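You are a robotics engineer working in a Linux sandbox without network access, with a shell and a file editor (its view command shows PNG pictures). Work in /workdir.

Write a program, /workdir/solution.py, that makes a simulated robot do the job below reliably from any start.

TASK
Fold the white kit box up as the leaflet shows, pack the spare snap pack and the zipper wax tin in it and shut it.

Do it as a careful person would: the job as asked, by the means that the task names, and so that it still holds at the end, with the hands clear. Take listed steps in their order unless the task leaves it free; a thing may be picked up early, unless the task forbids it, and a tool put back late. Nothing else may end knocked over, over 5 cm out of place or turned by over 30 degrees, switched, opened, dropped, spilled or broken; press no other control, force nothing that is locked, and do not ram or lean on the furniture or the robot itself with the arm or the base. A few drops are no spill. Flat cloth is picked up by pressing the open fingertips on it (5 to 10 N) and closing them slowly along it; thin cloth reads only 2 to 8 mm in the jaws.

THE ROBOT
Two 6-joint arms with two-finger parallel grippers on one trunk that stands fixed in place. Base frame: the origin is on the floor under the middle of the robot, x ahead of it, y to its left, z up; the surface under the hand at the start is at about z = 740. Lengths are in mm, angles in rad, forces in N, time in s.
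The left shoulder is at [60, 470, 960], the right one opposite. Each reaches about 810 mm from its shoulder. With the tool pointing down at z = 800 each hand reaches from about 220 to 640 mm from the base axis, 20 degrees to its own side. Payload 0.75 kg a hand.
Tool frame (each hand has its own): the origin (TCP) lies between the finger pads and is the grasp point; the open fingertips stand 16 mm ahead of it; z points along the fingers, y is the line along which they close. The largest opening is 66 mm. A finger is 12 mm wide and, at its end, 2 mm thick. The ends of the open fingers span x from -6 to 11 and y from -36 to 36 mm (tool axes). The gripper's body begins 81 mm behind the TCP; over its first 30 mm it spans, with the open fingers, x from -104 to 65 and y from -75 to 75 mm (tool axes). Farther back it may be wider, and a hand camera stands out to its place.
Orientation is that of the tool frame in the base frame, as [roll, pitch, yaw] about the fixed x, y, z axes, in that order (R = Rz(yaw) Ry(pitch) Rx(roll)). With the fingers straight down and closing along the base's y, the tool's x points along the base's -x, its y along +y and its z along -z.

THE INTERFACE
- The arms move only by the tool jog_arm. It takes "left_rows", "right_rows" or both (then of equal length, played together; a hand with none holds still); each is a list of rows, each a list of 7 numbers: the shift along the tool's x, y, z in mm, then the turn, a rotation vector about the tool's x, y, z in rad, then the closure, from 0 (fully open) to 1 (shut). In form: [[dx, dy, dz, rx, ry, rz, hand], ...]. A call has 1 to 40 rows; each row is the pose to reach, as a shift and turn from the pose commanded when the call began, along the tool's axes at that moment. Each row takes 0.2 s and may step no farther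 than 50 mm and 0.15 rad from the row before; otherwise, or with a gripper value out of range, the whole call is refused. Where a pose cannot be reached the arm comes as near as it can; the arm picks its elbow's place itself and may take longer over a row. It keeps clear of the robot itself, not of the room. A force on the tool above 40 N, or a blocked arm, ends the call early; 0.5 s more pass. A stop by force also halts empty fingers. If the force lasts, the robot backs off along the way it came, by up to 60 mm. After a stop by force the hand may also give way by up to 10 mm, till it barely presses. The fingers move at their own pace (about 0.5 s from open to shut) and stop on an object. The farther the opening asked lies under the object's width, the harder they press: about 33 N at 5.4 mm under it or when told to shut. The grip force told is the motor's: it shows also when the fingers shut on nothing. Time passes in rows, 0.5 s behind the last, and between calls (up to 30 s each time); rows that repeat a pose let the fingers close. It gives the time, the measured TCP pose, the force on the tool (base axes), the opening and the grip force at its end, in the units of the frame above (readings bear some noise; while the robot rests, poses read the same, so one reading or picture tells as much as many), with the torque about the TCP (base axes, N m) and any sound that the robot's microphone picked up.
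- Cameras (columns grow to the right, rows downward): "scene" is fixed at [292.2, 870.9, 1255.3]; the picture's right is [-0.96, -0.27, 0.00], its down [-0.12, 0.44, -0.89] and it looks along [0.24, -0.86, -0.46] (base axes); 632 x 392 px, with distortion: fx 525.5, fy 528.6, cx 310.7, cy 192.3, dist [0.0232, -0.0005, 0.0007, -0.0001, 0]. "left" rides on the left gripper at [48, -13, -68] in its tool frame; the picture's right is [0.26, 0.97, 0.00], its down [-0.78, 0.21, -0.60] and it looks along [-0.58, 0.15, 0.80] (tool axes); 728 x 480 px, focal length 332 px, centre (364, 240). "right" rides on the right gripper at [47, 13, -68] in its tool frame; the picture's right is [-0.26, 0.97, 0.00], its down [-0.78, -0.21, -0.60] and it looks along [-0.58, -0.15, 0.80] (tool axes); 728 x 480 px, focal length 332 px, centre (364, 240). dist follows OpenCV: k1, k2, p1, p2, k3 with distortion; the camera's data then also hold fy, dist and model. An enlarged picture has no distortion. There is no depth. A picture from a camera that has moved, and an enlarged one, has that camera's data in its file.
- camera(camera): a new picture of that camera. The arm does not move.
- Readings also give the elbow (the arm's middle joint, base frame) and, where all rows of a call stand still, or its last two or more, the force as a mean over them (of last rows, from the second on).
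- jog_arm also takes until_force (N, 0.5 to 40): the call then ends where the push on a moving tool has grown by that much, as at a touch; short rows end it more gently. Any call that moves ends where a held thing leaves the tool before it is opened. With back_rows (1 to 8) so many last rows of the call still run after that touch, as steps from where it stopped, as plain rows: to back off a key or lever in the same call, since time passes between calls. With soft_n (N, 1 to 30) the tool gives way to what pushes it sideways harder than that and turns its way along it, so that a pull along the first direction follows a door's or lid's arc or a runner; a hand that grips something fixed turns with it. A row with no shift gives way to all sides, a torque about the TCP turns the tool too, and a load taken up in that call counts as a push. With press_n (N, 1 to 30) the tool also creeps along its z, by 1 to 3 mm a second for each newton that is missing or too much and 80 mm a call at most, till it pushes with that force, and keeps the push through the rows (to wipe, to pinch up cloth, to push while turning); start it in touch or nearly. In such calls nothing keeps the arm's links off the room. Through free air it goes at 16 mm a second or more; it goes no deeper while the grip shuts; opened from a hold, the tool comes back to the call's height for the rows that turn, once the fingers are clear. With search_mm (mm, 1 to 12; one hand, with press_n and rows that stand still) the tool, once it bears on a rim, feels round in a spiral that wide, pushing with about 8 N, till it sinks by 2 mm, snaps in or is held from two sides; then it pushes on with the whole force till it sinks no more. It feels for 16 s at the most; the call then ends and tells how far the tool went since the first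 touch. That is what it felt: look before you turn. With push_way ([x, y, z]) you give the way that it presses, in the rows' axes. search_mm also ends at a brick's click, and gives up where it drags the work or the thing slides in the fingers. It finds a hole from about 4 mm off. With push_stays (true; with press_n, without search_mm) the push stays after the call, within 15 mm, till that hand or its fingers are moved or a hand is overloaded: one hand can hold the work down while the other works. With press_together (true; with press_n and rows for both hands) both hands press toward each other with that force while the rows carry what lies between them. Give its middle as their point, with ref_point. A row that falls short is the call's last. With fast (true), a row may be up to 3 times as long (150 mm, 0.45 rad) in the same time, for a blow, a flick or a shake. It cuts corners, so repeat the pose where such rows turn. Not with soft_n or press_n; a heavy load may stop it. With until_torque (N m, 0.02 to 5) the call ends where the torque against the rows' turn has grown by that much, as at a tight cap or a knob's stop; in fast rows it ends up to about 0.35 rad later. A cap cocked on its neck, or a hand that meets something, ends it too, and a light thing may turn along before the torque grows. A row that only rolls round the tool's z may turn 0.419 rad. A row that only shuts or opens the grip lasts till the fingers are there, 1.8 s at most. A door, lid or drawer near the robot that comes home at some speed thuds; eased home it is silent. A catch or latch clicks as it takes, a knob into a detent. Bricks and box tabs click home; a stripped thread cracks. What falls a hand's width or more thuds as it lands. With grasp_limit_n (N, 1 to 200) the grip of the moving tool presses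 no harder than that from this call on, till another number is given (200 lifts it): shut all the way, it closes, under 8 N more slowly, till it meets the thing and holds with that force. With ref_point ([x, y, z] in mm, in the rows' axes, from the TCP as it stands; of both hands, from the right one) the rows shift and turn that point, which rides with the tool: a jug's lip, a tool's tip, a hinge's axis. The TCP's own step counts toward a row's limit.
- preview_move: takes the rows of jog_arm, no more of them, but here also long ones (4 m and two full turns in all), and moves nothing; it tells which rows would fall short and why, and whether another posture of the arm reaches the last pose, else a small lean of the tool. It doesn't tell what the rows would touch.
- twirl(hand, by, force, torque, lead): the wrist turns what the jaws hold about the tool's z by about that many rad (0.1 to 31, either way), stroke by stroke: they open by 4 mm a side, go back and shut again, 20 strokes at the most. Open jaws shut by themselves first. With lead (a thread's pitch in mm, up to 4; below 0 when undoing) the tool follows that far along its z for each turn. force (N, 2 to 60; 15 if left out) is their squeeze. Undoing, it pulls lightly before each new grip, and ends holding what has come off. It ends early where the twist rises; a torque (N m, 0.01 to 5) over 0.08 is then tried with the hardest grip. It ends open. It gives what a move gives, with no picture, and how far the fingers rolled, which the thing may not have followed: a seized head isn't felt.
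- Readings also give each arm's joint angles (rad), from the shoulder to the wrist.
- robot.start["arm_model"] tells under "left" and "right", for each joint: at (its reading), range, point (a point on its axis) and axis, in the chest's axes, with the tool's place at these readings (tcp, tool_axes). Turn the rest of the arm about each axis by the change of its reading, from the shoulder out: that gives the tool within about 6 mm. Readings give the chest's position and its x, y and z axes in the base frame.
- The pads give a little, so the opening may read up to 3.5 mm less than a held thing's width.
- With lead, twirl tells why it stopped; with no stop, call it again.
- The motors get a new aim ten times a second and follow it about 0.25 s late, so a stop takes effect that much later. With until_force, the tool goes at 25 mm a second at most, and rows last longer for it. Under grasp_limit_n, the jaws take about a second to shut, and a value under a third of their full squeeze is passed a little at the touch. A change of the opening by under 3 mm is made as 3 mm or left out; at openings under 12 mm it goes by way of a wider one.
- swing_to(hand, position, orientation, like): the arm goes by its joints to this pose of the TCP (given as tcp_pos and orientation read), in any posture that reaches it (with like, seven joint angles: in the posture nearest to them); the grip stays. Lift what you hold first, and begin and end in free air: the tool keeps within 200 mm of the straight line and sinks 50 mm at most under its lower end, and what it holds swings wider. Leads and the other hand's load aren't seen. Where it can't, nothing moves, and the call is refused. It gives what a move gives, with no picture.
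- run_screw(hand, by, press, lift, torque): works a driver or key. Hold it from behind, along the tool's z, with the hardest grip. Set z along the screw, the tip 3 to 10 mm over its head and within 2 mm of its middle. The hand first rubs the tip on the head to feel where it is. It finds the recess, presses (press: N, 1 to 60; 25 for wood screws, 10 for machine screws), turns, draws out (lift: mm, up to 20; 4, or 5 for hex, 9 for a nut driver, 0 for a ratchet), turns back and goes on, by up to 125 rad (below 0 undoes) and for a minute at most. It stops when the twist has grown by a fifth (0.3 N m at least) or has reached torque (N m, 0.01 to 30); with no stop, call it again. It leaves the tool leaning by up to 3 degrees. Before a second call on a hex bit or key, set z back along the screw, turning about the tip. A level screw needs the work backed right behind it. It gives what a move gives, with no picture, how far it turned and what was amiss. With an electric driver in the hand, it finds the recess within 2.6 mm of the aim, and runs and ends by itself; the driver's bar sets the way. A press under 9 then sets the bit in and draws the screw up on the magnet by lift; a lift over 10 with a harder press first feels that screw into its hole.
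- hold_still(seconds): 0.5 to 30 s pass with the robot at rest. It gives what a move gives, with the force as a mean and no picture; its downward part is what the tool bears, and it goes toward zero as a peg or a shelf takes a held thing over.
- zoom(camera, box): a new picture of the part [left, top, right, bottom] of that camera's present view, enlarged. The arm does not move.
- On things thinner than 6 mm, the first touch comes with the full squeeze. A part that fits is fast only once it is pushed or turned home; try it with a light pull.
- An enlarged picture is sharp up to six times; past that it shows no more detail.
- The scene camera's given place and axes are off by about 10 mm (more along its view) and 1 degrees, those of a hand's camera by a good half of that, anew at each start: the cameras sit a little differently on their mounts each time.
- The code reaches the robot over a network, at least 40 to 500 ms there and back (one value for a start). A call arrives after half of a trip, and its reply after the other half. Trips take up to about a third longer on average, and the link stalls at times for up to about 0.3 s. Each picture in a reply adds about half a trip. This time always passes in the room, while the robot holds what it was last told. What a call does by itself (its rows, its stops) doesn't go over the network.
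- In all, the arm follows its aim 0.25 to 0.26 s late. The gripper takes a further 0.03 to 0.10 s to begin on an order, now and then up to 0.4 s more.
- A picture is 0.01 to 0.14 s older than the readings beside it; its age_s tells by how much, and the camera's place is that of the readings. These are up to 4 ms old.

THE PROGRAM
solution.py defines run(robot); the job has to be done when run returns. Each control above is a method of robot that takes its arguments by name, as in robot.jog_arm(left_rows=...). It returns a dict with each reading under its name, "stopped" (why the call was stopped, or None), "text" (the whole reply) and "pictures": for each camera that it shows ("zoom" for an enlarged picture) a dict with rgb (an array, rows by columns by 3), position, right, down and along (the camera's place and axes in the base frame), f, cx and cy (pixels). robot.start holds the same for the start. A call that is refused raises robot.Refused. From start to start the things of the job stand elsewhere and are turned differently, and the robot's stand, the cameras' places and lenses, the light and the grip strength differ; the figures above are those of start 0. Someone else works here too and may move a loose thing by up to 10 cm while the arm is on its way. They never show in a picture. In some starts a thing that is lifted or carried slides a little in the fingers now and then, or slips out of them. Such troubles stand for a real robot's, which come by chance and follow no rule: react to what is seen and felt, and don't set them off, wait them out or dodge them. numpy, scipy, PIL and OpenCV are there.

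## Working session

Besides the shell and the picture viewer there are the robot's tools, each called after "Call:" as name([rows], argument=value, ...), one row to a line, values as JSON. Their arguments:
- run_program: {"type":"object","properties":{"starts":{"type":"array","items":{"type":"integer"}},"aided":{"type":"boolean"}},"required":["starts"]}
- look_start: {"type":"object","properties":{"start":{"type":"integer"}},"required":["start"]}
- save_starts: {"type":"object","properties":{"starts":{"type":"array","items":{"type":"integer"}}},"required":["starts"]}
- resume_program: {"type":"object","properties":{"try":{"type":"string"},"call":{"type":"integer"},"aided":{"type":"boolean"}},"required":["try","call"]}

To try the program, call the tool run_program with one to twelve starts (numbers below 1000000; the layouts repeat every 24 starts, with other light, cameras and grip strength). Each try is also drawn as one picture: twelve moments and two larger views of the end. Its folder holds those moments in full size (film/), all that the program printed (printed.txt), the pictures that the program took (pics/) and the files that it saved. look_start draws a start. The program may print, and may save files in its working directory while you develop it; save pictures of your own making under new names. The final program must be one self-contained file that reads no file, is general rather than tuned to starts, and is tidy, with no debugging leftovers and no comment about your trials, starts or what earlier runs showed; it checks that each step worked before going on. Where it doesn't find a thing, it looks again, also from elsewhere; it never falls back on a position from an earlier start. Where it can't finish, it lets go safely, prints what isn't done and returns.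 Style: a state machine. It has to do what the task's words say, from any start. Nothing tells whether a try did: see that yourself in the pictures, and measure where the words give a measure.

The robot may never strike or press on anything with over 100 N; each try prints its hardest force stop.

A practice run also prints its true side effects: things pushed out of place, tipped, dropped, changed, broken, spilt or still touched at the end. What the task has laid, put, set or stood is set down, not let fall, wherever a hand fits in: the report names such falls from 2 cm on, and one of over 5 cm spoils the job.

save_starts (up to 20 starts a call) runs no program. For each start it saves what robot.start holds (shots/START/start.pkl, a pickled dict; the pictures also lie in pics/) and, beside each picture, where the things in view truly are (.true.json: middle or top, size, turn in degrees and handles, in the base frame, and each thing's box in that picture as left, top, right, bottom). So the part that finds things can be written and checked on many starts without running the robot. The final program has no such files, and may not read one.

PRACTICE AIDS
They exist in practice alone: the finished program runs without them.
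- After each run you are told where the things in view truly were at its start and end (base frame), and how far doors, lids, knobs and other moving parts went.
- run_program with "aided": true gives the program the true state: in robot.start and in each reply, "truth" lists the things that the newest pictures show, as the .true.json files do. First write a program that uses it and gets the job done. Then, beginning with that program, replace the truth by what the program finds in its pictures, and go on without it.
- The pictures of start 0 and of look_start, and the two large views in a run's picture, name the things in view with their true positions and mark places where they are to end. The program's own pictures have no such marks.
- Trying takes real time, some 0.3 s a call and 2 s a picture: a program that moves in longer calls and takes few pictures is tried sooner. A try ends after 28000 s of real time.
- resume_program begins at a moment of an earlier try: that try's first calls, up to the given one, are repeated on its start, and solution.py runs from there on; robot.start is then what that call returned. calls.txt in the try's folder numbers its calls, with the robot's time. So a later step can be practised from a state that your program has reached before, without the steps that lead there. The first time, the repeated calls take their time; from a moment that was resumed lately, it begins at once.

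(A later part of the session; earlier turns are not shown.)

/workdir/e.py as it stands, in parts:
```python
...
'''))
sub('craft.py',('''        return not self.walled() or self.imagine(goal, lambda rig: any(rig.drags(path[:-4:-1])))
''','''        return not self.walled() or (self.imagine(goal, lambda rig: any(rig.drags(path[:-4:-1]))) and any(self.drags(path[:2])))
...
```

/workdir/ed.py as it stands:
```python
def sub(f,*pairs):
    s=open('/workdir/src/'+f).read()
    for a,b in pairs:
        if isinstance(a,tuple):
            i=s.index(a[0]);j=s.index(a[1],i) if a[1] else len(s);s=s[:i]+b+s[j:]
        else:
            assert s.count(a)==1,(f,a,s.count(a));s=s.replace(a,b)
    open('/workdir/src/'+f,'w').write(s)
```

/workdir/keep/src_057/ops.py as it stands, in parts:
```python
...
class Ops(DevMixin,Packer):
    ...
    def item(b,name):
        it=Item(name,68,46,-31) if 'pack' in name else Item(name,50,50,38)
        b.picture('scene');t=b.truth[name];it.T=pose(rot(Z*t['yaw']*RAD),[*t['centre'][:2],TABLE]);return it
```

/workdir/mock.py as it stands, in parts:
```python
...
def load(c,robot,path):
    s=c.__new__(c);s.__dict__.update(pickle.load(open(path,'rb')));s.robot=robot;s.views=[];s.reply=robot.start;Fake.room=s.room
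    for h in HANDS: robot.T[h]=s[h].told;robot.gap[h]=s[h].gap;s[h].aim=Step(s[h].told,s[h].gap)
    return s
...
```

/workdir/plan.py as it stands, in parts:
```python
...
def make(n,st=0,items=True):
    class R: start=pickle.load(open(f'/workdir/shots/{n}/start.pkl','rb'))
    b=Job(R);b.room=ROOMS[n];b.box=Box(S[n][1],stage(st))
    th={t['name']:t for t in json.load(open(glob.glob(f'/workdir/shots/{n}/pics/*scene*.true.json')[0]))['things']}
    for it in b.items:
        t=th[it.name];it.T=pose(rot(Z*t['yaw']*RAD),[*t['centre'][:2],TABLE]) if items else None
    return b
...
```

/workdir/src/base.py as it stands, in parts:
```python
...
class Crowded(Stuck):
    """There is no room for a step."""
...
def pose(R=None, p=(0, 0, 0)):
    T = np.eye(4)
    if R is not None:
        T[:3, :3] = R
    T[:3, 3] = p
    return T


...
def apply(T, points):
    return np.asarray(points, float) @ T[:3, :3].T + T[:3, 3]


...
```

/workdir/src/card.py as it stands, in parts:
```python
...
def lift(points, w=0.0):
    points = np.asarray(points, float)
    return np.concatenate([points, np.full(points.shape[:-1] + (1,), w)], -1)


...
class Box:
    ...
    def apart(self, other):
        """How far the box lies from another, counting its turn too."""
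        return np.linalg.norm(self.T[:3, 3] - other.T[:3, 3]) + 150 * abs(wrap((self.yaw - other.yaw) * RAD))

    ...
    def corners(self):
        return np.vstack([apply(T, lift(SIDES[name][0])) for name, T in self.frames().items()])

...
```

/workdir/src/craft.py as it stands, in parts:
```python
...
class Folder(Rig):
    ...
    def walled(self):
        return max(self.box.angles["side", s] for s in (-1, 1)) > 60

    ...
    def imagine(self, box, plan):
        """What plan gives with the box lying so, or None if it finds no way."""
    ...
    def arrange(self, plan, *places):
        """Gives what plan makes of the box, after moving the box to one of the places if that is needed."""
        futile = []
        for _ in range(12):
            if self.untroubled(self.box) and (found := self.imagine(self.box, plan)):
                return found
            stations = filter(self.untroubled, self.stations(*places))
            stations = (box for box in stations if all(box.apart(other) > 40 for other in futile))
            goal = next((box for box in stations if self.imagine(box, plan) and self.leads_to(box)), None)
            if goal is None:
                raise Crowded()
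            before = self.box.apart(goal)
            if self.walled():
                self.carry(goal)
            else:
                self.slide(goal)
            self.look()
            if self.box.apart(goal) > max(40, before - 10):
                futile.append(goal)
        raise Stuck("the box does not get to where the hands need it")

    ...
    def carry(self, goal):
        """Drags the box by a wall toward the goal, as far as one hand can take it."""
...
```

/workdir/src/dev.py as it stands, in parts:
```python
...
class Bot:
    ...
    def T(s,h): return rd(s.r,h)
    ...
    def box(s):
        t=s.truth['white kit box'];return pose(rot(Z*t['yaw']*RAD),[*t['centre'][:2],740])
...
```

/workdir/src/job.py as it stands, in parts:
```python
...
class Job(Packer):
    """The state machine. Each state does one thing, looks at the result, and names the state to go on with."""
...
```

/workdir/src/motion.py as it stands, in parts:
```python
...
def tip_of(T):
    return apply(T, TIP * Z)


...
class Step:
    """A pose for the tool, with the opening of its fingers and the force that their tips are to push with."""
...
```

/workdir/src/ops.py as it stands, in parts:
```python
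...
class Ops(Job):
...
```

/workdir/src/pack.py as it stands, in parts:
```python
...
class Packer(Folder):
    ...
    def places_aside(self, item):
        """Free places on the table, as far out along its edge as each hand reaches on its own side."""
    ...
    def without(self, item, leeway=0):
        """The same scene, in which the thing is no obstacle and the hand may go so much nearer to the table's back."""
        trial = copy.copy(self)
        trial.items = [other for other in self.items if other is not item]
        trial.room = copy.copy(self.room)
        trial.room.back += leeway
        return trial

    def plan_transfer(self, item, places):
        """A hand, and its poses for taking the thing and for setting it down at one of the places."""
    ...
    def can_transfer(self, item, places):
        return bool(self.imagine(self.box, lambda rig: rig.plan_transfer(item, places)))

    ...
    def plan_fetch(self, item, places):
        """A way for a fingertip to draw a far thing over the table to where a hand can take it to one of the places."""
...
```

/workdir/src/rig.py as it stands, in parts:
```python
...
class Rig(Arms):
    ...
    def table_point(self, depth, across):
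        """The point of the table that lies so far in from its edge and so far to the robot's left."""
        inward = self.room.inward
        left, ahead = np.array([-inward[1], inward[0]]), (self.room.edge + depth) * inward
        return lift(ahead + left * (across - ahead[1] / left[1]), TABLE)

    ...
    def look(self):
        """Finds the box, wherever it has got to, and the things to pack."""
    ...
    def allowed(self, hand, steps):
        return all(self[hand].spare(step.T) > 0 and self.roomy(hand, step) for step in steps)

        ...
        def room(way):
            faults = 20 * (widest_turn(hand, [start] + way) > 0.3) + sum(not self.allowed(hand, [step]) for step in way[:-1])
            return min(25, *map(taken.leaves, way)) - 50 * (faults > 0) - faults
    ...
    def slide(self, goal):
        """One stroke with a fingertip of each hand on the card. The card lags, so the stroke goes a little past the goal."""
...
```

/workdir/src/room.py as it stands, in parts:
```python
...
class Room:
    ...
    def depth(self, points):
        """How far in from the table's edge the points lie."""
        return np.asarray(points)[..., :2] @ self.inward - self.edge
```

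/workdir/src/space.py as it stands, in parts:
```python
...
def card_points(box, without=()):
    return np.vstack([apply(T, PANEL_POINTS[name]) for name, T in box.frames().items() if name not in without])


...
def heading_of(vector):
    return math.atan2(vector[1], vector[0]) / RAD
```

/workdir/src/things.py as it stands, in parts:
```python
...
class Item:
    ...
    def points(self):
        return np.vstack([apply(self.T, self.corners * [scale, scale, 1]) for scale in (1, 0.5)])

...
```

```bash
cd /workdir && cat src/rig.py
```

```text
from things import *
# ---8<---
# ---------------------------------------------------------------- moving and looking

HOLD, SLIDE = 13.0, 10.0
# How a lid that has been let go may stand: shut, ajar with its flap inside, or sprung open.
SHUT = {"back": 88, "lid": 93, "flap": 87}
LID_STATES = [SHUT, {"back": 87, "lid": 78, "flap": 95}, {"back": 49, "lid": 46, "flap": 60}, {"back": 45, "lid": 20, "flap": 60}]
# How a front wall that has been rolled may stand: sprung back, or upright.
ROLL_STATES = [{"front": front, "top": 35, "inner": inner} for front in (35, 50) for inner in (55, 75)]
ROLL_STATES.append({"front": 90, "top": 85, "inner": 95})
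PARKED = {hand: Step(holding(pointing(-e * 65, 74, 0), TIP * Z, [330, e * 220, 980]), OPEN) for hand, e in zip(HANDS, (1, -1))}


class Rig(Arms):
    """The two arms and the cameras, with what is known of the table and the box."""

    def __init__(self, robot):
        super().__init__(robot)
        self.scene = View(robot.start["pictures"]["scene"], "scene")
        self.calibration = Calibration(self.scene)
        self.box, self.room = Box.at(450, 0, 0), None
        self.unsure, self.doubted = [], None
        self.items = kit()

    @property
    def obstacles(self):
        return np.vstack([np.empty((0, 3))] + [item.points() for item in self.items if item.T is not None])

    # -- looking

    def picture(self, camera):
        picture = self.take(self.robot.camera(camera=camera))["pictures"][camera]
        view = View(picture, camera, self[camera].q if camera in HANDS else None)
        view.eye = self.calibration.eye(view)
        return view

    def close_up(self, points, margin=25):
        """An enlarged picture of the points from the scene camera."""
        self.scene.eye = self.calibration.eye(self.scene)
        pixels = self.scene.project(points)
        low, high = pixels.min(0) - margin, pixels.max(0) + margin
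        frame = np.r_[low, high].clip(0, np.tile(self.scene.size, 2))
        view = View(self.take(self.robot.zoom(camera="scene", box=[int(c) for c in frame]))["pictures"]["zoom"], "scene")
        view.eye = self.calibration.eye(view)
        return view

    def viewpoints(self, hand, count):
        """Poses that show the flat blank to a hand's camera from very different postures of the arm."""
        poses, other = [], Sweep(OTHER[hand], [self[OTHER[hand]].step])
        for far in (220, 300, 380, 460):
            for u, v, turn, pitch, roll in itertools.product(
                    (-40, 40), (-50, 50, 130), (-60, -30, 0, 30, 60), (55, 70, 85), (0, 60, -60, 110, -110)):
                target = self.box.point(u, v)
                R = pointing(heading_of(target - SHOULDER[hand]) + turn, pitch, roll)
                step = Step(holding(R, apply(MOUNT[hand], far * Z), target), OPEN)
                if (R @ MOUNT[hand][:3, 2])[2] < -0.6 and tip_of(step.T)[2] > TABLE + 95 and self[hand].spare(step.T) > 0.12:
                    if self.roomy(hand, step, 38) and other.leaves(step) > 38:
                        poses.append((joints(hand, step.T), step))
            if far >= 300 and len(poses) > 40:
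                break
        chosen = [min(poses, key=lambda p: np.linalg.norm(p[0] - self[hand].q))]
        while len(chosen) < count:
            chosen.append(max(poses, key=lambda p: min(np.linalg.norm((p[0] - c[0]) * [3, 2, 2, 1, 1, 0.5]) for c in chosen)))
        return [step for _, step in min(itertools.permutations(chosen), key=lambda order: np.abs(np.diff(
            [self[hand].q, *(q for q, _ in order), self[hand].q], axis=0)).max(1).sum())]

    def fit_blank(self, view, box, mm):
        doubt = spread(view.eye[:3, 3] - box.T[:3, 3], 10, 0.04) + np.diag([15, 15, 0.1, 0.001, 0.001, 0.05]) ** 2
        return Fit([view], box, doubt, mm=mm)

    def calibrate(self):
        """Finds the flat blank and the table, and with the blank as a target the errors of the arms and the cameras."""
        self.park(*HANDS)
        calibration, views = self.calibration, [self.picture(camera) for camera in ("scene", *HANDS)]
        guesses = [guess for view in views for guess in search_box(view, self.box, 400, 180)[:2]]
        fit, guess = max(((self.fit_blank(views[0], guess, 30), guess) for guess in guesses), key=lambda pair: pair[0].count)
        if fit.share < 0.5:
            raise Stuck("the flat box is not to be seen")
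        calibration.fits = [fit]
        self.box = calibration.solve(guess)
        self.room = Room([self.picture("scene")], self.box)
        first = self.fit_blank(self.close_up(self.box.corners()), self.box, 10)
        calibration.fits = [first]
        for hand in HANDS:
            views = []
            for step in self.viewpoints(hand, 4):
                self.travel(**{hand: step})
                views.append(self.picture(hand))
                fit = self.fit_blank(views[-1], self.box, 50)
                if fit.share > 0.7 and fit.count > 90:
                    calibration.fits.append(fit)
                    self.box = calibration.solve(self.box)
            calibration.fingers[hand] = fit_fingers(views, self[hand].gap)[:2]
            self.park(hand)
        again = self.close_up(self.box.corners())
        again.eye = first.views[0].eye @ inv(first.views[0].told) @ again.told
        if Fit([again], first.box, np.eye(6) * 1e-8, mm=2).share < max(0.45, 0.7 * first.share):
            raise Stuck("the box was moved while the cameras were being set up")
        self.box = calibration.solve(self.box)
        for hand in HANDS:
            self[hand].offset = calibration.offsets(hand)[0]
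        views = [self.picture(camera) for camera in ("scene", *HANDS)] + [copy.copy(fit.views[0]) for fit in calibration.fits[1:]]
        for view in views:
            view.eye = calibration.eye(view)
        self.room = Room(views, self.box)

    def spot(self, item, views):
        """Looks for a thing to pack, first where it was last seen."""
        fits = [item.fit(view, item.T, 6) for view in views if item.T is not None]
        if max((share for share, _ in fits), default=0) < 0.75:
            fits += [item.locate(view, place) for view in views for place in item.blobs(view, self.room)]
        share, T = max(fits, default=(0, None), key=lambda fit: fit[0])
        item.seen = share > 0.5
        if item.seen:
            item.T = T

    def lookouts(self, target):
        """Poses from which a hand's camera looks down on a point of the table."""
        for hand in sorted(HANDS, key=lambda hand: np.linalg.norm(target - SHOULDER[hand])):
            for turn, pitch in itertools.product((0, 30, -30), (100, 90, 80, 70)):
                R = pointing(heading_of(target - SHOULDER[hand]) + turn, pitch, 0)
                step = self.above(hand, Step(holding(R, apply(MOUNT[hand], [0, -50, 300]), target), OPEN))
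                if self.allowed(hand, [step]):
                    yield hand, step

    def look_around(self, last):
        """Views from the hands' cameras: of where something was last seen, and then of the whole table."""
        for target in last + [self.table_point(depth, across) for depth in (120, 270) for across in (-300, 0, 300)]:
            for hand, step in itertools.islice(self.lookouts(target), 1):
                self.travel(**{hand: step})
                view = self.picture(hand)
                self.park(hand)
                yield view

    def search(self, item):
        for view in self.look_around([] if item.T is None else [item.T[:3, 3]]):
            self.spot(item, [view])
            if item.seen:
                return
        raise Stuck(f"the {item.name} is not to be seen")

    def table_point(self, depth, across):
        """The point of the table that lies so far in from its edge and so far to the robot's left."""
        inward = self.room.inward
        left, ahead = np.array([-inward[1], inward[0]]), (self.room.edge + depth) * inward
        return lift(ahead + left * (across - ahead[1] / left[1]), TABLE)

    def views(self):
        return [self.close_up(np.vstack([self.box.corners(), self.box.point(0, 0, 110)]))] + [self.picture(hand) for hand in HANDS]

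    def follow(self):
        """Finds the box near where it should be, and how far the creases are bent that have been worked on."""
        views = self.views()
        others = [self.box.bent(angles) for angles in LID_STATES * ("lid" in self.unsure) + ROLL_STATES * ("inner" in self.unsure)]
        fit = track(views, [self.box] + others, self.unsure)
        if fit.share > 0.45:
            self.box, self.unsure = fit.box.level(), []
            return views[1:]
        return None

    def look(self):
        """Finds the box, wherever it has got to, and the things to pack."""
        scene = self.picture("scene")
        elsewhere = itertools.chain([scene], self.look_around([self.box.T[:3, 3]]))
        expected = self.box
        while not (views := self.follow()):
            self.box = expected
            if not (view := next(elsewhere, None)):
                self.unsure = [crease for crease, angle in self.box.angles.items() if angle or crease in self.unsure]
                raise Stuck("the box is not to be seen")
            self.box = find_again([view] + [self.picture(hand) for hand in HANDS], expected).box.level()
        self.spot_items([scene] + views)

    def confirm(self):
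        """Makes sure that nobody has moved the box while the hands were on their way. A doubt that proved idle is not raised again."""
        if self.doubted and self.box.apart(self.doubted) < 8:
            return
        fit = Fit([self.close_up(self.box.corners())], self.box, ON_TABLE, mm=8)
        if fit.expected > 80 and (fit.share < 0.36 or fit.box.apart(self.box) > 12):
            self.doubted = self.box
            raise Stuck("the box seems to have been moved")

    def spot_items(self, views):
        for item in self.items:
            self.spot(item, views)

    # -- moving through free air

    def roomy(self, hand, step, margin=8):
        """Whether the hand keeps off the table, the robot's stand, its own shoulder and what stands behind the box."""
        points = apply(step.T, hand_shape(hand, 6 * round(step.gap / 6))[0][:88])
        if points[32:, 2].min() < TABLE + margin or ((points[:, 0] < STAND[0]) & (points[:, 2] < STAND[1])).any():
            return False
        if np.linalg.norm((points - SHOULDER[hand])[:, :2], axis=1).min() < ROUND_SHOULDER:
            return False
        if self.room is None:
            return True
        if points[:, 2].min() < TABLE - 2:
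            tips, roots = points[:32].reshape(2, 4, 4, 3).swapaxes(0, 1)[:2]
            fingers = np.linspace(tips, roots, 25)
            if self.room.depth(fingers[fingers[..., 2] < TABLE + 1]).max() > -6:
                return False
        return self.room.depth(points).max() < self.room.back - margin and clearance(hand, step, self.obstacles) > margin

    def allowed(self, hand, steps):
        return all(self[hand].spare(step.T) > 0 and self.roomy(hand, step) for step in steps)

    def passable(self, hand, way):
        """Whether the hand can come down to the way, go along it without its wrist flipping round, and rise from its end."""
        return (self.allowed(hand, way) and widest_turn(hand, way) < math.pi
                and self.allowed(hand, [self.above(hand, way[0]), self.above(hand, way[-1])]))

    def above(self, hand, step, height=None):
        """The same pose, high enough to pass over the box."""
        height = height or max(self.box.corners()[:, 2].max(), TABLE + 25) + 25
        return step.shifted(Z * max(0, height - hand_points(hand, step)[:, 2].min()))

    def route(self, hand, start, goal, straight, height=None):
        """A way over the box that turns the wrist evenly in its joints; straight keeps the fingertips on a line."""
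        a, b = joints(hand, start.T), joints(hand, goal.T)
        steps = []
        for t in np.linspace(0, 1, math.ceil(np.abs(b - a).max() / 0.1) + 2)[1:-1]:
            step = Step(forward(hand, a + (b - a) * t), goal.gap)
            shift = straight * (tip_of(blend(start.T, goal.T, t)) - tip_of(step.T))
            steps.append(self.above(hand, step.shifted(shift), height))
        return steps + [goal]

    def best_route(self, hand, goal, others):
        """The way to the goal that leaves the most room to the other arm at its given steps, and that room."""
        start, taken = self[hand].step, Sweep(OTHER[hand], others)

        def room(way):
            faults = 20 * (widest_turn(hand, [start] + way) > 0.3) + sum(not self.allowed(hand, [step]) for step in way[:-1])
            return min(25, *map(taken.leaves, way)) - 50 * (faults > 0) - faults
        best = (-np.inf, None)
        for straight in (1, 0.5, 0, None):
            way = (self.route(hand, start, goal, straight) if straight is not None else
                   self.route(hand, start, PARKED[hand], 0) + self.route(hand, PARKED[hand], goal, 0))
            best = max(best, (room(way), way), key=lambda option: option[0])
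            if best[0] >= 25:
                break
        return best

    def travel(self, **goals):
        """Takes the hands to the goals, together if they have the room, else one after the other."""
        plans = {}
        for first in goals:
            second = OTHER[first]
            room, way = self.best_route(first, goals[first], [self[second].step])
            if second not in goals:
                plans[room] = [{first: way}]
                continue
            more, last = self.best_route(second, goals[second], [self[first].step] + way)
            if min(room, more) > 15:
                plans = {room: [{first: way, second: last}]}
                break
            more, last = self.best_route(second, goals[second], [goals[first]])
            plans[min(room, more)] = [{first: way}, {second: last}]
        for ways in plans[max(plans)]:
            count = max(map(len, ways.values()))
            if not self.move(230, True, **{hand: way + way[-1:] * (count - len(way)) for hand, way in ways.items()}):
                raise Blocked("an arm was stopped on its way")

    def rise(self, *hands):
        self.move(120, True, **{hand: [self.above(hand, self[hand].step.shifted(Z))] for hand in hands})

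    def park(self, *hands):
        self.rise(*hands)
        self.travel(**{hand: PARKED[hand] for hand in hands})

    def approach(self, **goals):
        """Goes over the box to the goals and down to them."""
        self.rise(*goals)
        self.travel(**{hand: self.above(hand, goal) for hand, goal in goals.items()})
        if not any(self[hand].push.any() for hand in HANDS):
            self.confirm()
        if not self.place(100, **{hand: [goal] for hand, goal in goals.items()}):
            raise Blocked("a hand met something on its way down")

    # -- pressing on the card

    def press(self, force=HOLD, **steps):
        self.approach(**{hand: step.shifted(10 * Z) for hand, step in steps.items()})
        self.move(30, **{hand: [step, Step(step.T, step.gap, -force * Z)] for hand, step in steps.items()})

    def release(self, *hands):
        self.move(40, **{hand: [self[hand].step.shifted(0 * Z), self[hand].step.shifted(10 * Z)] for hand in hands})

    def holder(self, hand, spots, taken, walls):
        """The best way for a hand to press on one of the spots, given best first, clear of the other hand and of the walls."""
        options = []
        for (k, spot), turn, pitch, roll in itertools.product(
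                enumerate(spots), (0, -30, 30, -60, 60), (85, 75, 66, 58, 50, 42, 34), (0, 90, -90, 180)):
            options.append((k * 3 + (85 - pitch) / 4 + abs(turn) / 30, spot, turn, pitch, roll))
        best = (-np.inf, None)
        for _, spot, turn, pitch, roll in sorted(options, key=lambda option: option[0]):
            if self.room.depth(spot) < 15:
                continue
            step = fingertip(pointing(heading_of(spot - SHOULDER[hand]) + turn, pitch, roll), spot)
            if self.allowed(hand, [step, step.shifted(90 * Z)]):
                rooms = taken.leaves(step), clearance(hand, step, walls)
                if min(rooms) > 6 and (room := min(rooms[0] - 5, rooms[1])) > best[0]:
                    best = (room, step)
                if best[0] > 10.5:
                    break
        if best[1] is None:
            raise Stuck("no room for the holding hand")
        return best[1]

    # -- sliding the box over the table

    def kept_on_table(self, box):
        """The box, shifted so that it keeps off the back of the table and the things on it, and does not tip over its edge."""
        corners, inward = box.corners(), lift(self.room.inward)
        shift = min(0, self.room.back - 3 - self.room.depth(corners).max())
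        shift = max(shift, 35 - self.room.depth(box.point(0, 45)),
                    (STAND[0] - 3 - corners[corners[:, 2] > TABLE + 30, 0].min(initial=1e3)) / inward[0])
        box = Box(pose(p=inward * shift) @ box.T, box.angles)
        low = card_points(box)
        low = low[low[:, 2] < TABLE + THICKNESS + 4]
        for item in self.items:
            if item.T is not None and not item.packed:
                away = np.cross(Z, inward) * np.sign(np.cross(Z, inward) @ (box.T[:3, 3] - item.T[:3, 3]))
                ahead, aside = (low - item.T[:3, 3]) @ away, (low - item.T[:3, 3]) @ inward
                near = np.abs(aside) < 55
                shift = away * (np.sqrt(55 ** 2 - aside[near] ** 2) - ahead[near]).max(initial=0)
                box, low = Box(pose(p=shift) @ box.T, box.angles), low + shift
        return box

    def slide_path(self, goal):
        pivot = pose(p=45 * Y)
        a, b = self.box.T @ pivot, goal.T @ pivot
        count = math.ceil(max(np.linalg.norm(a[:3, 3] - b[:3, 3]) / 25, np.linalg.norm(offset(a, b)[3:]) / 0.15))
        path = [self.box]
        for t in np.linspace(0, 1, count + 1)[1:]:
            T = pose(blend(a, b, t)[:3, :3], blend(a, b, min(1, 1.6 * t))[:3, 3])
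            path.append(self.kept_on_table(Box(T @ inv(pivot), self.box.angles)))
        return path

    def sliders(self, path):
        """Ways for both hands to keep a fingertip on the card while it follows the path; None if there are none."""
        probes = [path[k] for k in sorted({round(t) for t in np.linspace(0, len(path) - 1, 4)})]
        walls = [standing(box) for box in probes]
        spots = self.box.flat_spots()

        def steps(hand, boxes, spot, pitch, roll):
            points = [box.point(*spot, 2 * HALF_CARD) for box in boxes]
            return [fingertip(pointing(heading_of(p - SHOULDER[hand]), pitch, roll), p) for p in points]

        def options(hand):
            for spot in spots:
                if min(self.room.depth(box.point(*spot)) for box in path) < 30:
                    continue
                for roll in (0, 90, -90, 180):
                    for pitch in (82, 72, 62, 52):
                        way = steps(hand, probes, spot, pitch, roll)
                        if self.allowed(hand, way) and all(clearance(hand, *pair) > 6 for pair in zip(way, walls)):
                            yield way, (spot, pitch, roll)
                            break

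        def worth(pair):
            (_, (a, pitch_a, _)), (_, (b, pitch_b, _)) = pair
            return min(math.dist(a, b), 320) + min(pitch_a, pitch_b)
        for (left, one), (right, two) in sorted(itertools.product(*map(options, HANDS)), key=worth, reverse=True):
            if math.dist(one[0], two[0]) > (170 if len(path) > 4 else 90) and all(
                    Sweep("left", [a]).leaves(b) > 18 for a, b in zip(left[::-1], right[::-1])):
                left, right = steps("left", path, *one), steps("right", path, *two)
                if all(Sweep("left", [a]).leaves(b) > 12 and a.T[1, 3] > b.T[1, 3] - 30 for a, b in zip(left, right)):
                    return {"left": left, "right": right}
        return None

    def puller(self, goal):
        """A path on which one fingertip draws the card by its middle to a place behind the goal, and that hand's way."""
        shift = goal.point(0, 45) + 45 * lift(self.room.inward) - self.box.point(0, 45)
        path = self.slide_path(Box(pose(p=shift) @ self.box.T, goal.angles))
        points = [box.point(0, 45, 2 * HALF_CARD) for box in path]
        hand = min(HANDS, key=lambda hand: np.linalg.norm(points[0] - SHOULDER[hand]))
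        ways = ([fingertip(pointing(heading_of(point - SHOULDER[hand]), pitch, roll), point) for point in points]
                for pitch in (82, 72, 62) for roll in (0, 90, -90))
        way = max((list(itertools.takewhile(lambda step: self.allowed(hand, [step]), way)) for way in ways), key=len)
        if len(way) < 3:
            raise Stuck("the hands cannot reach the box together")
        return path[:len(way)], {hand: way}

    def slide(self, goal):
        """One stroke with a fingertip of each hand on the card. The card lags, so the stroke goes a little past the goal."""
        path = self.slide_path(goal)
        path.append(Box(blend(path[-2].T, path[-1].T, 1.3), goal.angles))
        while not (ways := self.sliders(path)) and len(path) > 2:
            path = path[:max(2, len(path) * 2 // 3)]
        if not ways:
            path, ways = self.puller(goal)
        self.press(SLIDE, **{hand: way[0] for hand, way in ways.items()})
        self.move(60, **{hand: [Step(step.T, 0.0, -SLIDE * Z) for step in way[1:]] for hand, way in ways.items()})
        self.release(*ways)
        self.box = path[-1]
        self.park(*ways)
```

```bash
cd /workdir && cat src/room.py src/things.py | head -170; cat > t54.py <<'E'
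from plan import *
import time
for seed in (14,38,1022,1046,1070,1094):
    b=make(14);G=np.random.default_rng(seed)
    if seed>14:
        b.room=r=copy.copy(b.room);mid=b.table_point(0,0)[:2]
        r.inward=(rot(Z*G.normal(0,.8)*RAD)@lift(r.inward))[:2];e=G.normal(2,4);r.edge=mid@r.inward+e;r.back+=G.normal(0,3)-e*.7
        for h in HANDS: b[h].offset=G.normal(0,[1.2,.3,.4,2.6,1.6,2.8])*RAD
    print(seed,round(heading_of(b.room.inward),1),round(b.room.edge),round(b.room.back))
    for it in sorted(b.items,key=lambda it:b.room.depth(it.T[:3,3])):
        t=time.time();P=b.places_aside(it);print('  ',it.name,it.T[:2,3].round(),round(b.room.depth(it.T[:3,3])),[(*map(int,T[:2,3]),round(heading_of(T[:2,0]))) for T in P],round(time.time()-t,1),end=' ')
        if b.can_transfer(it,P):
            h,pick,put=b.plan_transfer(it,P);it.T=put.T@inv(pick.T)@it.T;it.put=True;print(h,it.T[:2,3])
        else: print('fetch',b.imagine(b.box,lambda r:[tip_of(s.T) for s in r.plan_fetch(it,P)[1]]))
E
timeout 500 python t54.py
```

```text
from space import *
from scipy import ndimage
# ---8<---
# ---------------------------------------------------------------- the table


def borders(view, box):
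    """Where the table's colour ends in a view (rows of x, y, the way to the table, and how pale it is beyond), and where it is."""
    cell = 2.5
    points = grid(*(box.point(0, 50)[k] + np.arange(-420, 420, cell) for k in (0, 1)), TABLE)
    colours, seen = view.colours(points)
    seen &= points[..., 0] > STAND[0] + 15
    if view.camera in HANDS:
        seen &= colours.max(-1) > 0.33 * view.white
    flat = apply(inv(box.T), points)
    card = np.any([within(name, flat, 6) for name in PANELS], 0)
    logs = np.log(colours + 8)
    look = np.stack([logs[..., 0] - logs[..., 2], logs[..., 0] - logs[..., 1], logs.mean(-1)], -1)
    around = ndimage.binary_dilation(card, iterations=20) & ~card & seen & (colours.max(-1) > 0.33 * view.white)
    if around.sum() < 200:
        return np.empty((0, 5)), points[card]
    unlike = look - np.median(look[around], 0)
    wood = np.exp(-0.5 * ((unlike / [0.2, 0.12, 0.45]) ** 2).sum(-1))
    slopes = np.array([ndimage.gaussian_filter(look / [0.1, 0.06, 0.15], (1, 1, 0), order) for order in ((1, 0, 0), (0, 1, 0))])
    strength = np.linalg.norm(slopes, axis=(0, 3))
    i, j = np.nonzero((strength > 0.35) & ndimage.binary_erosion(seen & ~card, iterations=4))
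    way = np.array([ndimage.gaussian_filter(wood, 1.5, order)[i, j] for order in ((1, 0), (0, 1))])
    way /= np.linalg.norm(way, axis=0) + 1e-9

    def beside(image, cells):
        return map_coordinates(image, np.array([i, j]) + cells * way, order=1)
    crest = (strength[i, j] >= beside(strength, 1)) & (strength[i, j] > beside(strength, -1))
    keep = crest & (beside(wood, 3) > 0.4) & (beside(wood, 3) > beside(wood, -3) + 0.15)
    pale = (beside(unlike[..., 0], -3) < -0.15) & (beside(logs[..., 2], -3) > beside(logs[..., 2], 3) + 0.25)
    return np.column_stack([points[i, j, :2], way.T, pale])[keep], points[card | seen & (wood > 0.4)]


def straight_line(marks, angles, middle, nearest, farthest):
    """The direction across the line that most of the marks lie on, and those marks."""
    best = (np.array([1.0, 0.0]), marks[:0])
    for angle in angles:
        way = np.array([math.cos(angle * RAD), math.sin(angle * RAD)])
        facing = marks[marks[:, 2:4] @ way > 0.9]
        distance = (middle - facing[:, :2]) @ way
        counts, bounds = np.histogram(distance, np.arange(nearest, farthest, 2.0))
        on = np.abs(distance - bounds[np.convolve(counts, [1, 2, 1], "same").argmax()] - 1) < 3
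        if on.sum() > len(best[1]):
            best = (way, facing[on])
    return best


class Room:
    """The free strip of the table, between its near edge and whatever stands at its back."""

    def __init__(self, views, box):
        found, top = zip(*(borders(view, box) for view in views))
        self.top, middle = thinned(np.vstack(top), 10), box.point(0, 50)[:2]
        if not self.find_edge(np.vstack(found), middle, np.arange(-70, 70.1, 0.5), 30):
            raise Stuck("the table's edge is not to be seen")
        # From outside the table its side face shows too, and passes for more of the top.
        from_above = [marks for marks, view in zip(found, views) if self.depth(view.eye[:3, 3]) > -30]
        self.find_edge(np.vstack(from_above + [found[0][:0]]), middle, heading_of(self.inward) + np.arange(-2, 2.1, 0.5), 100)
        marks = np.vstack(found)
        _, at_back = straight_line(marks[marks[:, 4] > 0], heading_of(-self.inward) + np.arange(-12, 13), middle, 110, 400)
        self.back = np.percentile(self.depth(at_back), 3) if len(at_back) > 25 else self.depth(middle) + 250

    def find_edge(self, marks, middle, angles, least):
        way, on_edge = straight_line(marks, angles, middle, 30, 330)
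        if len(on_edge) >= least:
            across = np.linalg.svd(on_edge[:, :2] - on_edge[:, :2].mean(0), full_matrices=False)[2][1]
            self.inward = across * np.sign(across @ way)
            self.edge = (on_edge[:, :2] @ self.inward).mean()
        return len(on_edge) >= least

    def bare(self, point):
        """Whether the table's own top was seen all round the point."""
        return 40 < self.depth(point) < self.back - 40 and (np.linalg.norm(self.top - point, axis=1) < 40).sum() > 44

    def depth(self, points):
        """How far in from the table's edge the points lie."""
        return np.asarray(points)[..., :2] @ self.inward - self.edge
from room import *
# ---8<---
# ---------------------------------------------------------------- the things to pack

THICKNESS = 18.0


class Item:
    """A flat thing to pack. tint weighs a picture's log colours so that its own colour comes to more than 1."""

    def __init__(self, name, length, width, tint, across):
        self.name, self.width, self.tint, self.across = name, width, np.array(tint), across
        self.round = length == width
        turns = np.arange(20) * math.pi / 10
        outline = np.column_stack([np.cos(turns), np.sin(turns)]) if self.round else block((-1, 1), (-1, 1))
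        self.corners = np.vstack([lift(outline * [length / 2, width / 2], z) for z in (0, THICKNESS)])
        self.T = None
        self.seen = self.put = self.packed = False

    def points(self):
        return np.vstack([apply(self.T, self.corners * [scale, scale, 1]) for scale in (1, 0.5)])

    def grasps(self):
        """Poses of the tool in the thing's frame, each with the turns that the thing may then have in the box."""
        for lean, turn in itertools.product((0, 10, -10, 20, -20, 30, -30), range(0, 360, 30 if self.round else 180)):
            yield holding(pointing(turn, 90 + lean, 0), [2.5, 0, TIP], Z * (4 + abs(lean) / 10)), (-turn, 180 - turn)

    def blobs(self, view, room):
        """Places on the table where the view has a patch of the thing's colour that is not too large for it."""
        mask = (np.log(view.smooth + 8) @ self.tint > 1).astype("u1")
        _, _, stats, centres = cv2.connectedComponentsWithStats(cv2.morphologyEx(mask, cv2.MORPH_CLOSE, np.ones((3, 3))))
        for area, centre in zip(stats[1:, cv2.CC_STAT_AREA], centres[1:]):
            ray = view.eye[:3, :3] @ np.r_[(centre - view.centre) / view.focus, 1]
            far = (TABLE + THICKNESS / 2 - view.eye[2, 3]) / min(ray[2], -1e-6)
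            point = view.eye[:3, 3] + far * ray
            if 120 < area * (far / view.focus[0]) ** 2 < 7000 and 0 < room.depth(point) < room.back + 150 and abs(point[1]) < 750:
                yield point[:2]

    def fit(self, view, T, mm=14):
        """The pose near T at which the thing's outline suits the view best, and the share of the outline that is seen."""
        ring = apply(T, lift([(55 * math.cos(a), 55 * math.sin(a)) for a in np.arange(0, 6.28, 0.1)]))
        colours, seen = view.colours(ring[None])
        if seen.sum() < 10:
            return 0.0, T
        unlike = np.log(view.smooth + 8) - np.log(np.median(colours[seen], 0) + 8)
        shade = np.tanh(1.5 * np.linalg.norm(unlike - 0.75 * unlike.mean(-1, keepdims=True), axis=-1))
        shade[(view.hidden > 0) & (np.log(view.smooth + 8) @ self.tint < 0.7) & (view.camera in HANDS)] = np.nan
        scale = view.focus[0] / np.linalg.norm(T[:3, 3] - view.eye[:3, 3])
        prior, gone = np.diag([15, 15, 0.1, 0.001, 0.001, 0.001 if self.round else 0.5]) ** 2, np.zeros(6)
        for reach in [max(3, scale * mm * k) for k in (1, 0.7, 0.5, 0.3, 0.2, 0.15, 0.15)]:
            corners = apply(T, self.corners)
            rim = corners[cv2.convexHull(view.project(corners).astype("f4"), returnPoints=False)[:, 0]]
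            pieces = [(a + (b - a) * t, unit(b - a)) for a, b in zip(rim, np.roll(rim, -1, 0))
                      for t in np.linspace(0, 1, math.ceil(np.linalg.norm(b - a) / 4) + 2)[1:-1]]
            points, along = map(np.array, zip(*pieces))
            _, found, off, worth = find_edges(view, shade, points, along, points - corners.mean(0), reach)
            J = np.hstack([worth, np.cross(points - T[:3, 3], worth)])
            step, _ = robust_step(J[found], off[found], reach, np.linalg.inv(prior), gone)
            T, gone = nudged(T, step), gone + step
        return (found & (np.abs(off) < max(1, 1.5 * scale))).mean() / max(0.7, view.holds(view.project(points)).mean()), T

    def locate(self, view, place, height=0.0):
        """Fits the thing near a place, however it is turned."""
        away, best = unit(place - view.eye[:2, 3]), (0.0, None)
        for farther, turn in itertools.product((0, 16), [0] if self.round else range(0, 180, 30)):
            T = pose(rot(Z * turn * RAD), [*(place + farther * away), TABLE + height])
            best = max(best, self.fit(view, T), key=lambda fit: fit[0])
            if best[0] > 0.9:
                break
        return best


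def kit():
    return [Item("spare snap pack", 68, 46, (-2.2, 0, 2.2), -31), Item("zipper wax tin", 50, 50, (0, 1.4, -1.4), 38)]
14 44.4 311 331
   zipper wax tin [437.  85.] 61 [(218, 521, 150), (218, 521, 165), (218, 549, 150), (225, 528, 150)] 0.7 left [225.3 528.3]
   spare snap pack [585. 110.] 184 [(302, 549, 60), (309, 542, 60), (309, 542, 75), (316, 535, 45)] 1.3 left [309.3 542.6]
38 45.6 307 330
   zipper wax tin [437.  85.] 59 [(217, 510, 150), (217, 538, 150), (224, 517, 150), (224, 531, 150)] 0.5 left [217.5 538.7]
   spare snap pack [585. 110.] 181 [(303, 538, 60), (303, 538, 75), (310, 531, 60), (310, 531, 75)] 1.1 left [310.4 531.7]
1022 44.4 309 337
   zipper wax tin [437.  85.] 62 [(222, 528, 150), (222, 528, 165), (222, 542, 150), (222, 556, 150)] 0.5 left [222.9 556.9]
   spare snap pack [585. 110.] 186 [(292, 542, 90), (299, 535, 60), (299, 535, 75), (299, 549, 75)] 1.4 left [300.  549.8]
1046 44.1 318 328
   zipper wax tin [437.  85.] 55 [(220, 517, 150), (220, 531, 150), (220, 531, 165), (220, 545, 150)] 0.4 left [220.6 546. ]
   spare snap pack [585. 110.] 179 [(290, 531, 165), (297, 524, 165), (297, 538, 75), (297, 553, 90)] 1.1 left [297.1 538.8]
1070 42.9 316 336
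   zipper wax tin [437.  85.] 61 [(221, 519, 150), (221, 519, 165), (221, 534, 150), (221, 534, 165)] 0.4 left [221.7 534.3]
   spare snap pack [585. 110.] 187 [(276, 592, 75), (283, 585, 75), (290, 563, 75), (290, 578, 60)] 1.1 left [283.3 585.6]
1094 43.6 314 334
   zipper wax tin [437.  85.] 61 [(220, 513, 150), (220, 528, 150), (220, 528, 165), (220, 542, 150)] 0.4 left [220.1 542.7]
   spare snap pack [585. 110.] 185 [(296, 535, 75), (296, 549, 90), (296, 564, 60), (303, 542, 60)] 1.2 left [296.1 535.5]
```

```bash
cd /workdir && for n in 38 1022 1046; do echo == $n; cut -c1-900 /tmp/mock_$n.txt | head -12; done; echo; grep -v "probe\|holder" /tmp/m14.txt | tail -20
```

```text
== 38
== 1022
WARN call 28 {'left shoulder': 134} ['transfer', 'transfer', 'park', 'travel', 'move'] #shifted zipper wax tin [223. 557.] #fetch spare snap pack While raising the sides: the spare snap pack is out of reach. #slide [355. 167.] 80 #single [364. 202.] #s-> [364. 202.] 61 #slide [355. 167.] 80 #s-> [355. 169.] 83 #carry [357. 139.] -46 #c-> [357. 139.] -46 #carry [263. 252.] -100 #c-> [320. 309.] -100 #carry [263. 252.] -100 #c-> [320. 309.] -100 #carry [263. 237.] -112 #c-> [315. 327.] -112 #carry [263. 237.] -112 #c-> [315. 327.] -112 #carry [285. 295.] -136 #c-> [349. 347.] -136 #carry [285. 295.] -136 #c-> [349. 347.] -136 #carry [322. 326.] -136 #c-> [347. 345.] -136 #carry [322. 326.] -136 #c-> [347. 345.] -136 #carry [322. 326.] -136 #c-> [347. 345.] -136 #carry [322. 326.] -136 #c-> [347. 345.] -136 #carry [322. 326.] -136 #c-> [347. 345.] -136 #carry [322. 326.] -136 #c-> [347. 345
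== 1046
#shifted zipper wax tin [221. 546.] #fetch spare snap pack While raising the sides: the spare snap pack is out of reach. #slide [355. 179.] 80 #single [372. 210.] #s-> [372. 210.] 63 #slide [355. 179.] 80 #s-> [355. 178.] 82 #carry [356. 139.] -46 #c-> [356. 139.] -46 #carry [262. 252.] -100 #c-> [321. 308.] -100 #carry [271. 256.] -112 #c-> [322. 332.] -112 #carry [271. 256.] -112 #c-> [322. 332.] -112 #carry [262. 252.] -100 #c-> [321. 308.] -100 #carry [262. 252.] -100 #c-> [321. 308.] -100 #carry [282. 286.] -136 #c-> [350. 340.] -136 #carry [282. 286.] -136 #c-> [350. 340.] -136 #carry [321. 316.] -136 #c-> [346. 336.] -136 #carry [321. 316.] -136 #c-> [346. 336.] -136 #carry [321. 316.] -136 #c-> [346. 336.] -136 #carry [321. 316.] -136 #c-> [346. 336.] -136 #carry [321. 316.] -136 #c-> [346. 336.] -136 While turning the ears in: the box does not get to where the hands need it. #ca

#-- finding the box 1 call 0
misfits 0 room 44.4 311 331
#-- folding ('side', -1) 1 call 15
#-- taking the zipper wax tin 1 call 15
#shifted zipper wax tin [225. 528.]
#-- taking the spare snap pack 1 call 29
#shifted spare snap pack [309. 543.]
#-- folding ('side', -1) 2 call 43
#slide [463.  26.] -46
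#single [569.  71.]
#s-> [569.  71.] 67
```

```bash
cd /workdir && cat > t55.py <<'E'
import sys,runpy
sys.argv=['mock.py','1022','-v']
sys.path.insert(0,'/workdir/src')
import os;os.environ['OMP_NUM_THREADS']=os.environ['OPENBLAS_NUM_THREADS']='1'
from ops import *
def shift(s,item,places):
    print('#sh',item.name,item.T[:2,3],item.put,[(*map(int,T[:2,3]),round(heading_of(T[:2,0]))) for T in places],s.can_transfer(item,places),s.box.T[:2,3],s.room.back)
    if 'snap' in item.name:
        d={k:v for k,v in s.__dict__.items() if k not in('robot','reply','last')};pickle.dump(d,open('/tmp/dbg.pkl','wb'));sys.exit()
    Job.shift(s,item,places)
Ops.shift=shift
runpy.run_path('mock.py')
E
timeout 300 python t55.py | tail; cat src/motion.py | sed -n 1,120p
```

```text
#-- finding the box 1 call 0
misfits 0 room 44.4 309 337
#-- folding ('side', -1) 1 call 15
#sh zipper wax tin [437.  85.] False [(222, 528, 150), (222, 528, 165), (222, 542, 150), (222, 556, 150)] True [416. 293.] 336.80368690904487
#-- taking the zipper wax tin 1 call 15
    probe gap 47 F [0. 0. 0.] err [-0.  0. -0.]
    probe gap 47 F [0. 0. 0.] err [ 0. -0. -0.]
WARN call 28 {'left shoulder': 134} ['transfer', 'transfer', 'park', 'travel', 'move']
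#shifted zipper wax tin [223. 557.]
#sh spare snap pack [585. 110.] False [] False [416.2 291.8] 336.80368690904487
from base import *
# ---8<---
# ---------------------------------------------------------------- arms

HANDS = ("left", "right")
OTHER = {"left": "right", "right": "left"}
SHOULDER = {"left": np.array([60.0, 470, 960]), "right": np.array([60.0, -470, 960])}
UPPER_ARM, FOREARM, WRIST, ELBOW_OFFSET = 305.9, 300.0, 199.8, 0.1965
JOINT_LOW = np.array([-3.05, -1.7, 0.035, -3.05, -1.833, -3.05])
JOINT_HIGH = np.array([3.05, 1.222, 3.107, 3.05, 2.199, 3.05])
STIFFNESS = np.array([43, 265, 227, 10, 37, 10]) * 1000.0
TIP = 16.0
OPEN = 66.0


def joints(hand, T):
    """Joint angles that put the tool at T (elbow up), stretched out where T is too far."""
    R = T[:3, :3]
    w = T[:3, 3] - WRIST * R[:, 2] - SHOULDER[hand]
    azimuth, radius = math.atan2(w[1], w[0]), math.hypot(w[0], w[1])
    d = min(max(math.hypot(radius, w[2]), 50), UPPER_ARM + FOREARM - 1e-6)
    bend = math.acos((d * d - UPPER_ARM ** 2 - FOREARM ** 2) / (2 * UPPER_ARM * FOREARM))
    lean = math.atan2(radius, w[2]) - math.atan2(FOREARM * math.sin(bend), UPPER_ARM + FOREARM * math.cos(bend))
    M = (rot(Z * azimuth) @ rot(Y * (lean + bend))).T @ R
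    return np.array([azimuth, lean - ELBOW_OFFSET, bend + ELBOW_OFFSET, math.atan2(M[1, 2], M[0, 2]),
                     math.acos(min(max(M[2, 2], -1), 1)), math.atan2(M[2, 1], -M[2, 0])])


def chain(hand, q):
    """The axis of each joint, a point on it, and the tool's pose."""
    links = (0 * Z, rot(Y * ELBOW_OFFSET) @ Z * UPPER_ARM, FOREARM * Z, 0 * Z, 0 * Z, WRIST * Z)
    R, p, directions, points = np.eye(3), SHOULDER[hand], [], []
    for angle, axis, link in zip(q, (Z, Y, Y, Z, Y, Z), links):
        directions.append(R @ axis)
        points.append(p)
        R = R @ rot(axis * angle)
        p = p + R @ link
    return np.array(directions), np.array(points), pose(R, p)


def forward(hand, q):
    return chain(hand, q)[2]


def tip_of(T):
    return apply(T, TIP * Z)


def widest_turn(hand, way):
    """The most that a joint turns from one step of a way to the next."""
    return np.abs(np.diff([joints(hand, step.T) for step in way], axis=0)).max()


def trailing(hand, T):
    """How far each joint trails its command by friction, when turning forward and when turning back."""
    radius = np.linalg.norm((T[:3, 3] - SHOULDER[hand])[:2])
    return (np.array([-3.5, 2, -2.5, -5, -4.5, -5]) / 1000,
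            np.array([3.2, 6.7 + 0.072 * radius, 15.3, 5, 5, 5]) / 1000)


class Step:
    """A pose for the tool, with the opening of its fingers and the force that their tips are to push with."""

    def __init__(self, T, gap=None, push=(0, 0, 0)):
        self.T, self.gap, self.push = T, gap, np.array(push, float)

    def toward(self, other, t):
        return Step(blend(self.T, other.T, t), (1 - t) * self.gap + t * other.gap, (1 - t) * self.push + t * other.push)

    def shifted(self, shift):
        return Step(pose(p=shift) @ self.T, self.gap)


class Arm:
    """Keeps track of one arm's command and leads it by the offsets, friction and softness of its joints."""

    def __init__(self, hand, reading):
        self.hand = hand
        self.offset = np.zeros(6)
        self.read(reading)
        self.aim = Step(self.told, self.gap)
        self.push = np.zeros(3)

    def read(self, reading):
        R = Rotation.from_euler("xyz", reading[self.hand + "_orientation"]).as_matrix()
        self.told = pose(R, reading[self.hand + "_tcp_pos"])
        self.q = joints(self.hand, self.told)
        self.gap = reading[self.hand + "_finger_gap"]
        self.force = np.array(reading[self.hand + "_ft_force"], float)

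    @property
    def now(self):
        return forward(self.hand, self.q + self.offset)

    @property
    def tip(self):
        return tip_of(self.now)

    @property
    def step(self):
        return Step(self.now, self.aim.gap, self.push)

    def astray(self):
        """Whether the tool is farther from its command than the softness of the joints explains."""
        D = inv(self.aim.T) @ self.told
        return np.linalg.norm(D[:3, 3]) > 25 or np.linalg.norm(rotvec(D[:3, :3])) > 0.12

    def spare(self, T):
        """How far (rad) the arm is at T from its nearest limit or dead point; negative if T is out of reach."""
        q = joints(self.hand, T)
        told = q - self.offset
        return min((told - JOINT_LOW).min() - 0.08, (JOINT_HIGH - told).min() - 0.08, min(q[4], told[4]) - 0.2,
                   min(q[2], told[2]) - ELBOW_OFFSET - 0.2)

    def loaded(self, step):
        """The joint readings that the motors have to aim at for a step, friction aside."""
        q = joints(self.hand, step.T)
        if step.push.any():
            directions, points, _ = chain(self.hand, q)
            q = q + np.cross(directions, tip_of(step.T) - points) @ step.push / STIFFNESS
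```

```bash
cd /workdir && cat > t56.py <<'E'
from plan import *
b=Ops.__new__(Ops);b.__dict__.update(pickle.load(open('/tmp/dbg.pkl','rb')))
print(b.box.T[:2,3],b.box.yaw)
item=b.items[0];trial=b.without(item)
taken=np.vstack([card_points(b.box),trial.obstacles])
grasps=[g for g,t in item.grasps() if 0 in t]
im=np.full((1100,900,3),255,'u1')
def px(p): return (int(800-p[1]*0.9)-20,int(1050-p[0]*1.2))
for p in b.room.top: cv2.circle(im,px(p),2,(200,220,240),-1)
for p in taken: cv2.circle(im,px(p),2,(0,0,0),-1)
for x in range(100,850,15):
  for y in range(-100,850,15):
    p=np.array([x,y,TABLE],float)
    if not 40<b.room.depth(p)<b.room.back-40: continue
    bare=b.room.bare(p)
    poses=[pose(rot(Z*t*RAD),p) for t in range(0,180,30)]
    free=[T for T in poses if (np.abs(apply(inv(T),taken))-item.corners.max(0))[:,:2].max(1).min()>10]
    r=any(trial.allowed('left',[Step(pose(p=up*Z)@T@g,OPEN) for up in(0,80)]) for T in free for g in grasps)
    if r: cv2.circle(im,px(p),5,(0,160,0) if bare else (0,0,255),-1)
    elif free: cv2.circle(im,px(p),3,(255,0,0) if bare else (180,180,180),1)
for p in item.points(): cv2.circle(im,px(p),3,(255,0,255),-1)
cv2.circle(im,px(SHOULDER['left']),10,(0,0,0),2)
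cv2.imwrite('pics/aside.png',im)
E
timeout 550 python t56.py
```

```text
[416.2 291.8] 60.74540162236347
```

View /workdir/pics/aside.png

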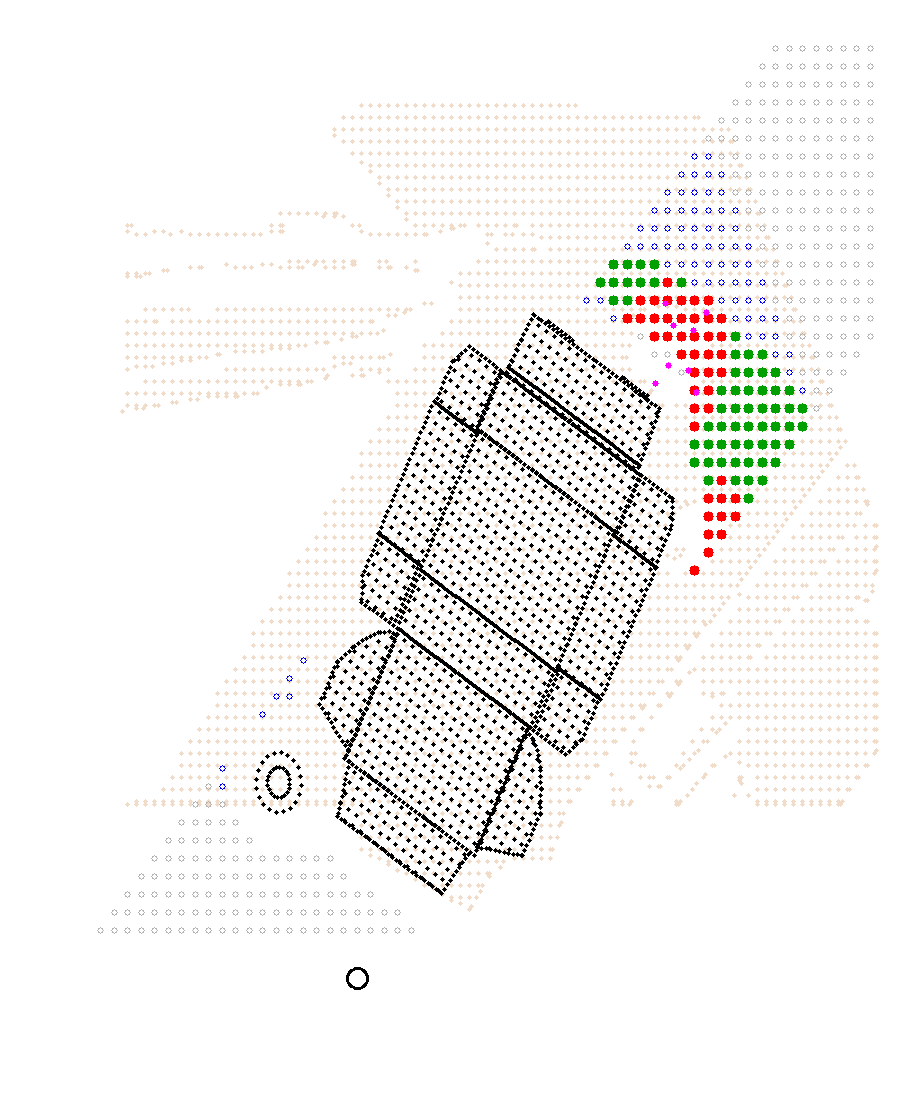

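```bash
cd /workdir && grep -n "def apart" -A4 src/card.py; grep -v "probe\|holder" /tmp/m14.txt | tail -12; python - <<'E'
from ed import sub
sub('craft.py',("""            if goal is None:
                raise Crowded()
            before = self.box.apart(goal)
            if self.walled():
                self.carry(goal)
            else:
                self.slide(goal)
            self.look()
            if self.box.apart(goal) > max(40, before - 10):
""","""            if goal is None or (len(futile) > 1 and not all(item.put for item in self.items)):
                raise Crowded()
            before, (shift, near) = self.box.apart(goal), (self.carry, 22) if self.walled() else (self.slide, 40)
            shift(goal)
            self.look()
            if self.box.apart(goal) > max(near, before - 10):
"""))
E
grep -n "def arrange" -A20 src/craft.py
```

```text
94:    def apart(self, other):
95-        """How far the box lies from another, counting its turn too."""
96-        return np.linalg.norm(self.T[:3, 3] - other.T[:3, 3]) + 150 * abs(wrap((self.yaw - other.yaw) * RAD))
97-
98-    def point(self, u, v, height=0.0):
#-- folding ('wing', -1) 1 call 274
#carry [594.  95.] 134
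#c-> [594.  95.] 134
#-- folding ('wing', 1) 1 call 301
#-- folding flap 1 call 319
#carry [595. -14.] 64
#c-> [599.   3.] 88
#carry [595. -14.] 64
#c-> [595. -14.] 64
#-- folding back 1 call 355
#carry [504.  95.] -156
#c-> [591.  18.] 89
129:    def arrange(self, plan, *places):
130-        """Gives what plan makes of the box, after moving the box to one of the places if that is needed."""
131-        futile = []
132-        for _ in range(12):
133-            if self.untroubled(self.box) and (found := self.imagine(self.box, plan)):
134-                return found
135-            stations = filter(self.untroubled, self.stations(*places))
136-            stations = (box for box in stations if all(box.apart(other) > 40 for other in futile))
137-            goal = next((box for box in stations if self.imagine(box, plan) and self.leads_to(box)), None)
138-            if goal is None or (len(futile) > 1 and not all(item.put for item in self.items)):
139-                raise Crowded()
140-            before, (shift, near) = self.box.apart(goal), (self.carry, 22) if self.walled() else (self.slide, 40)
141-            shift(goal)
142-            self.look()
143-            if self.box.apart(goal) > max(near, before - 10):
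144-                futile.append(goal)
145-        raise Stuck("the box does not get to where the hands need it")
146-
147-    def drags(self, path):
148-        """Ways to pinch a standing wall and take the box along the path, each with how good it is."""
149-        walls = [((s * 86.5, v), (1, 0), [("side", s)])
```

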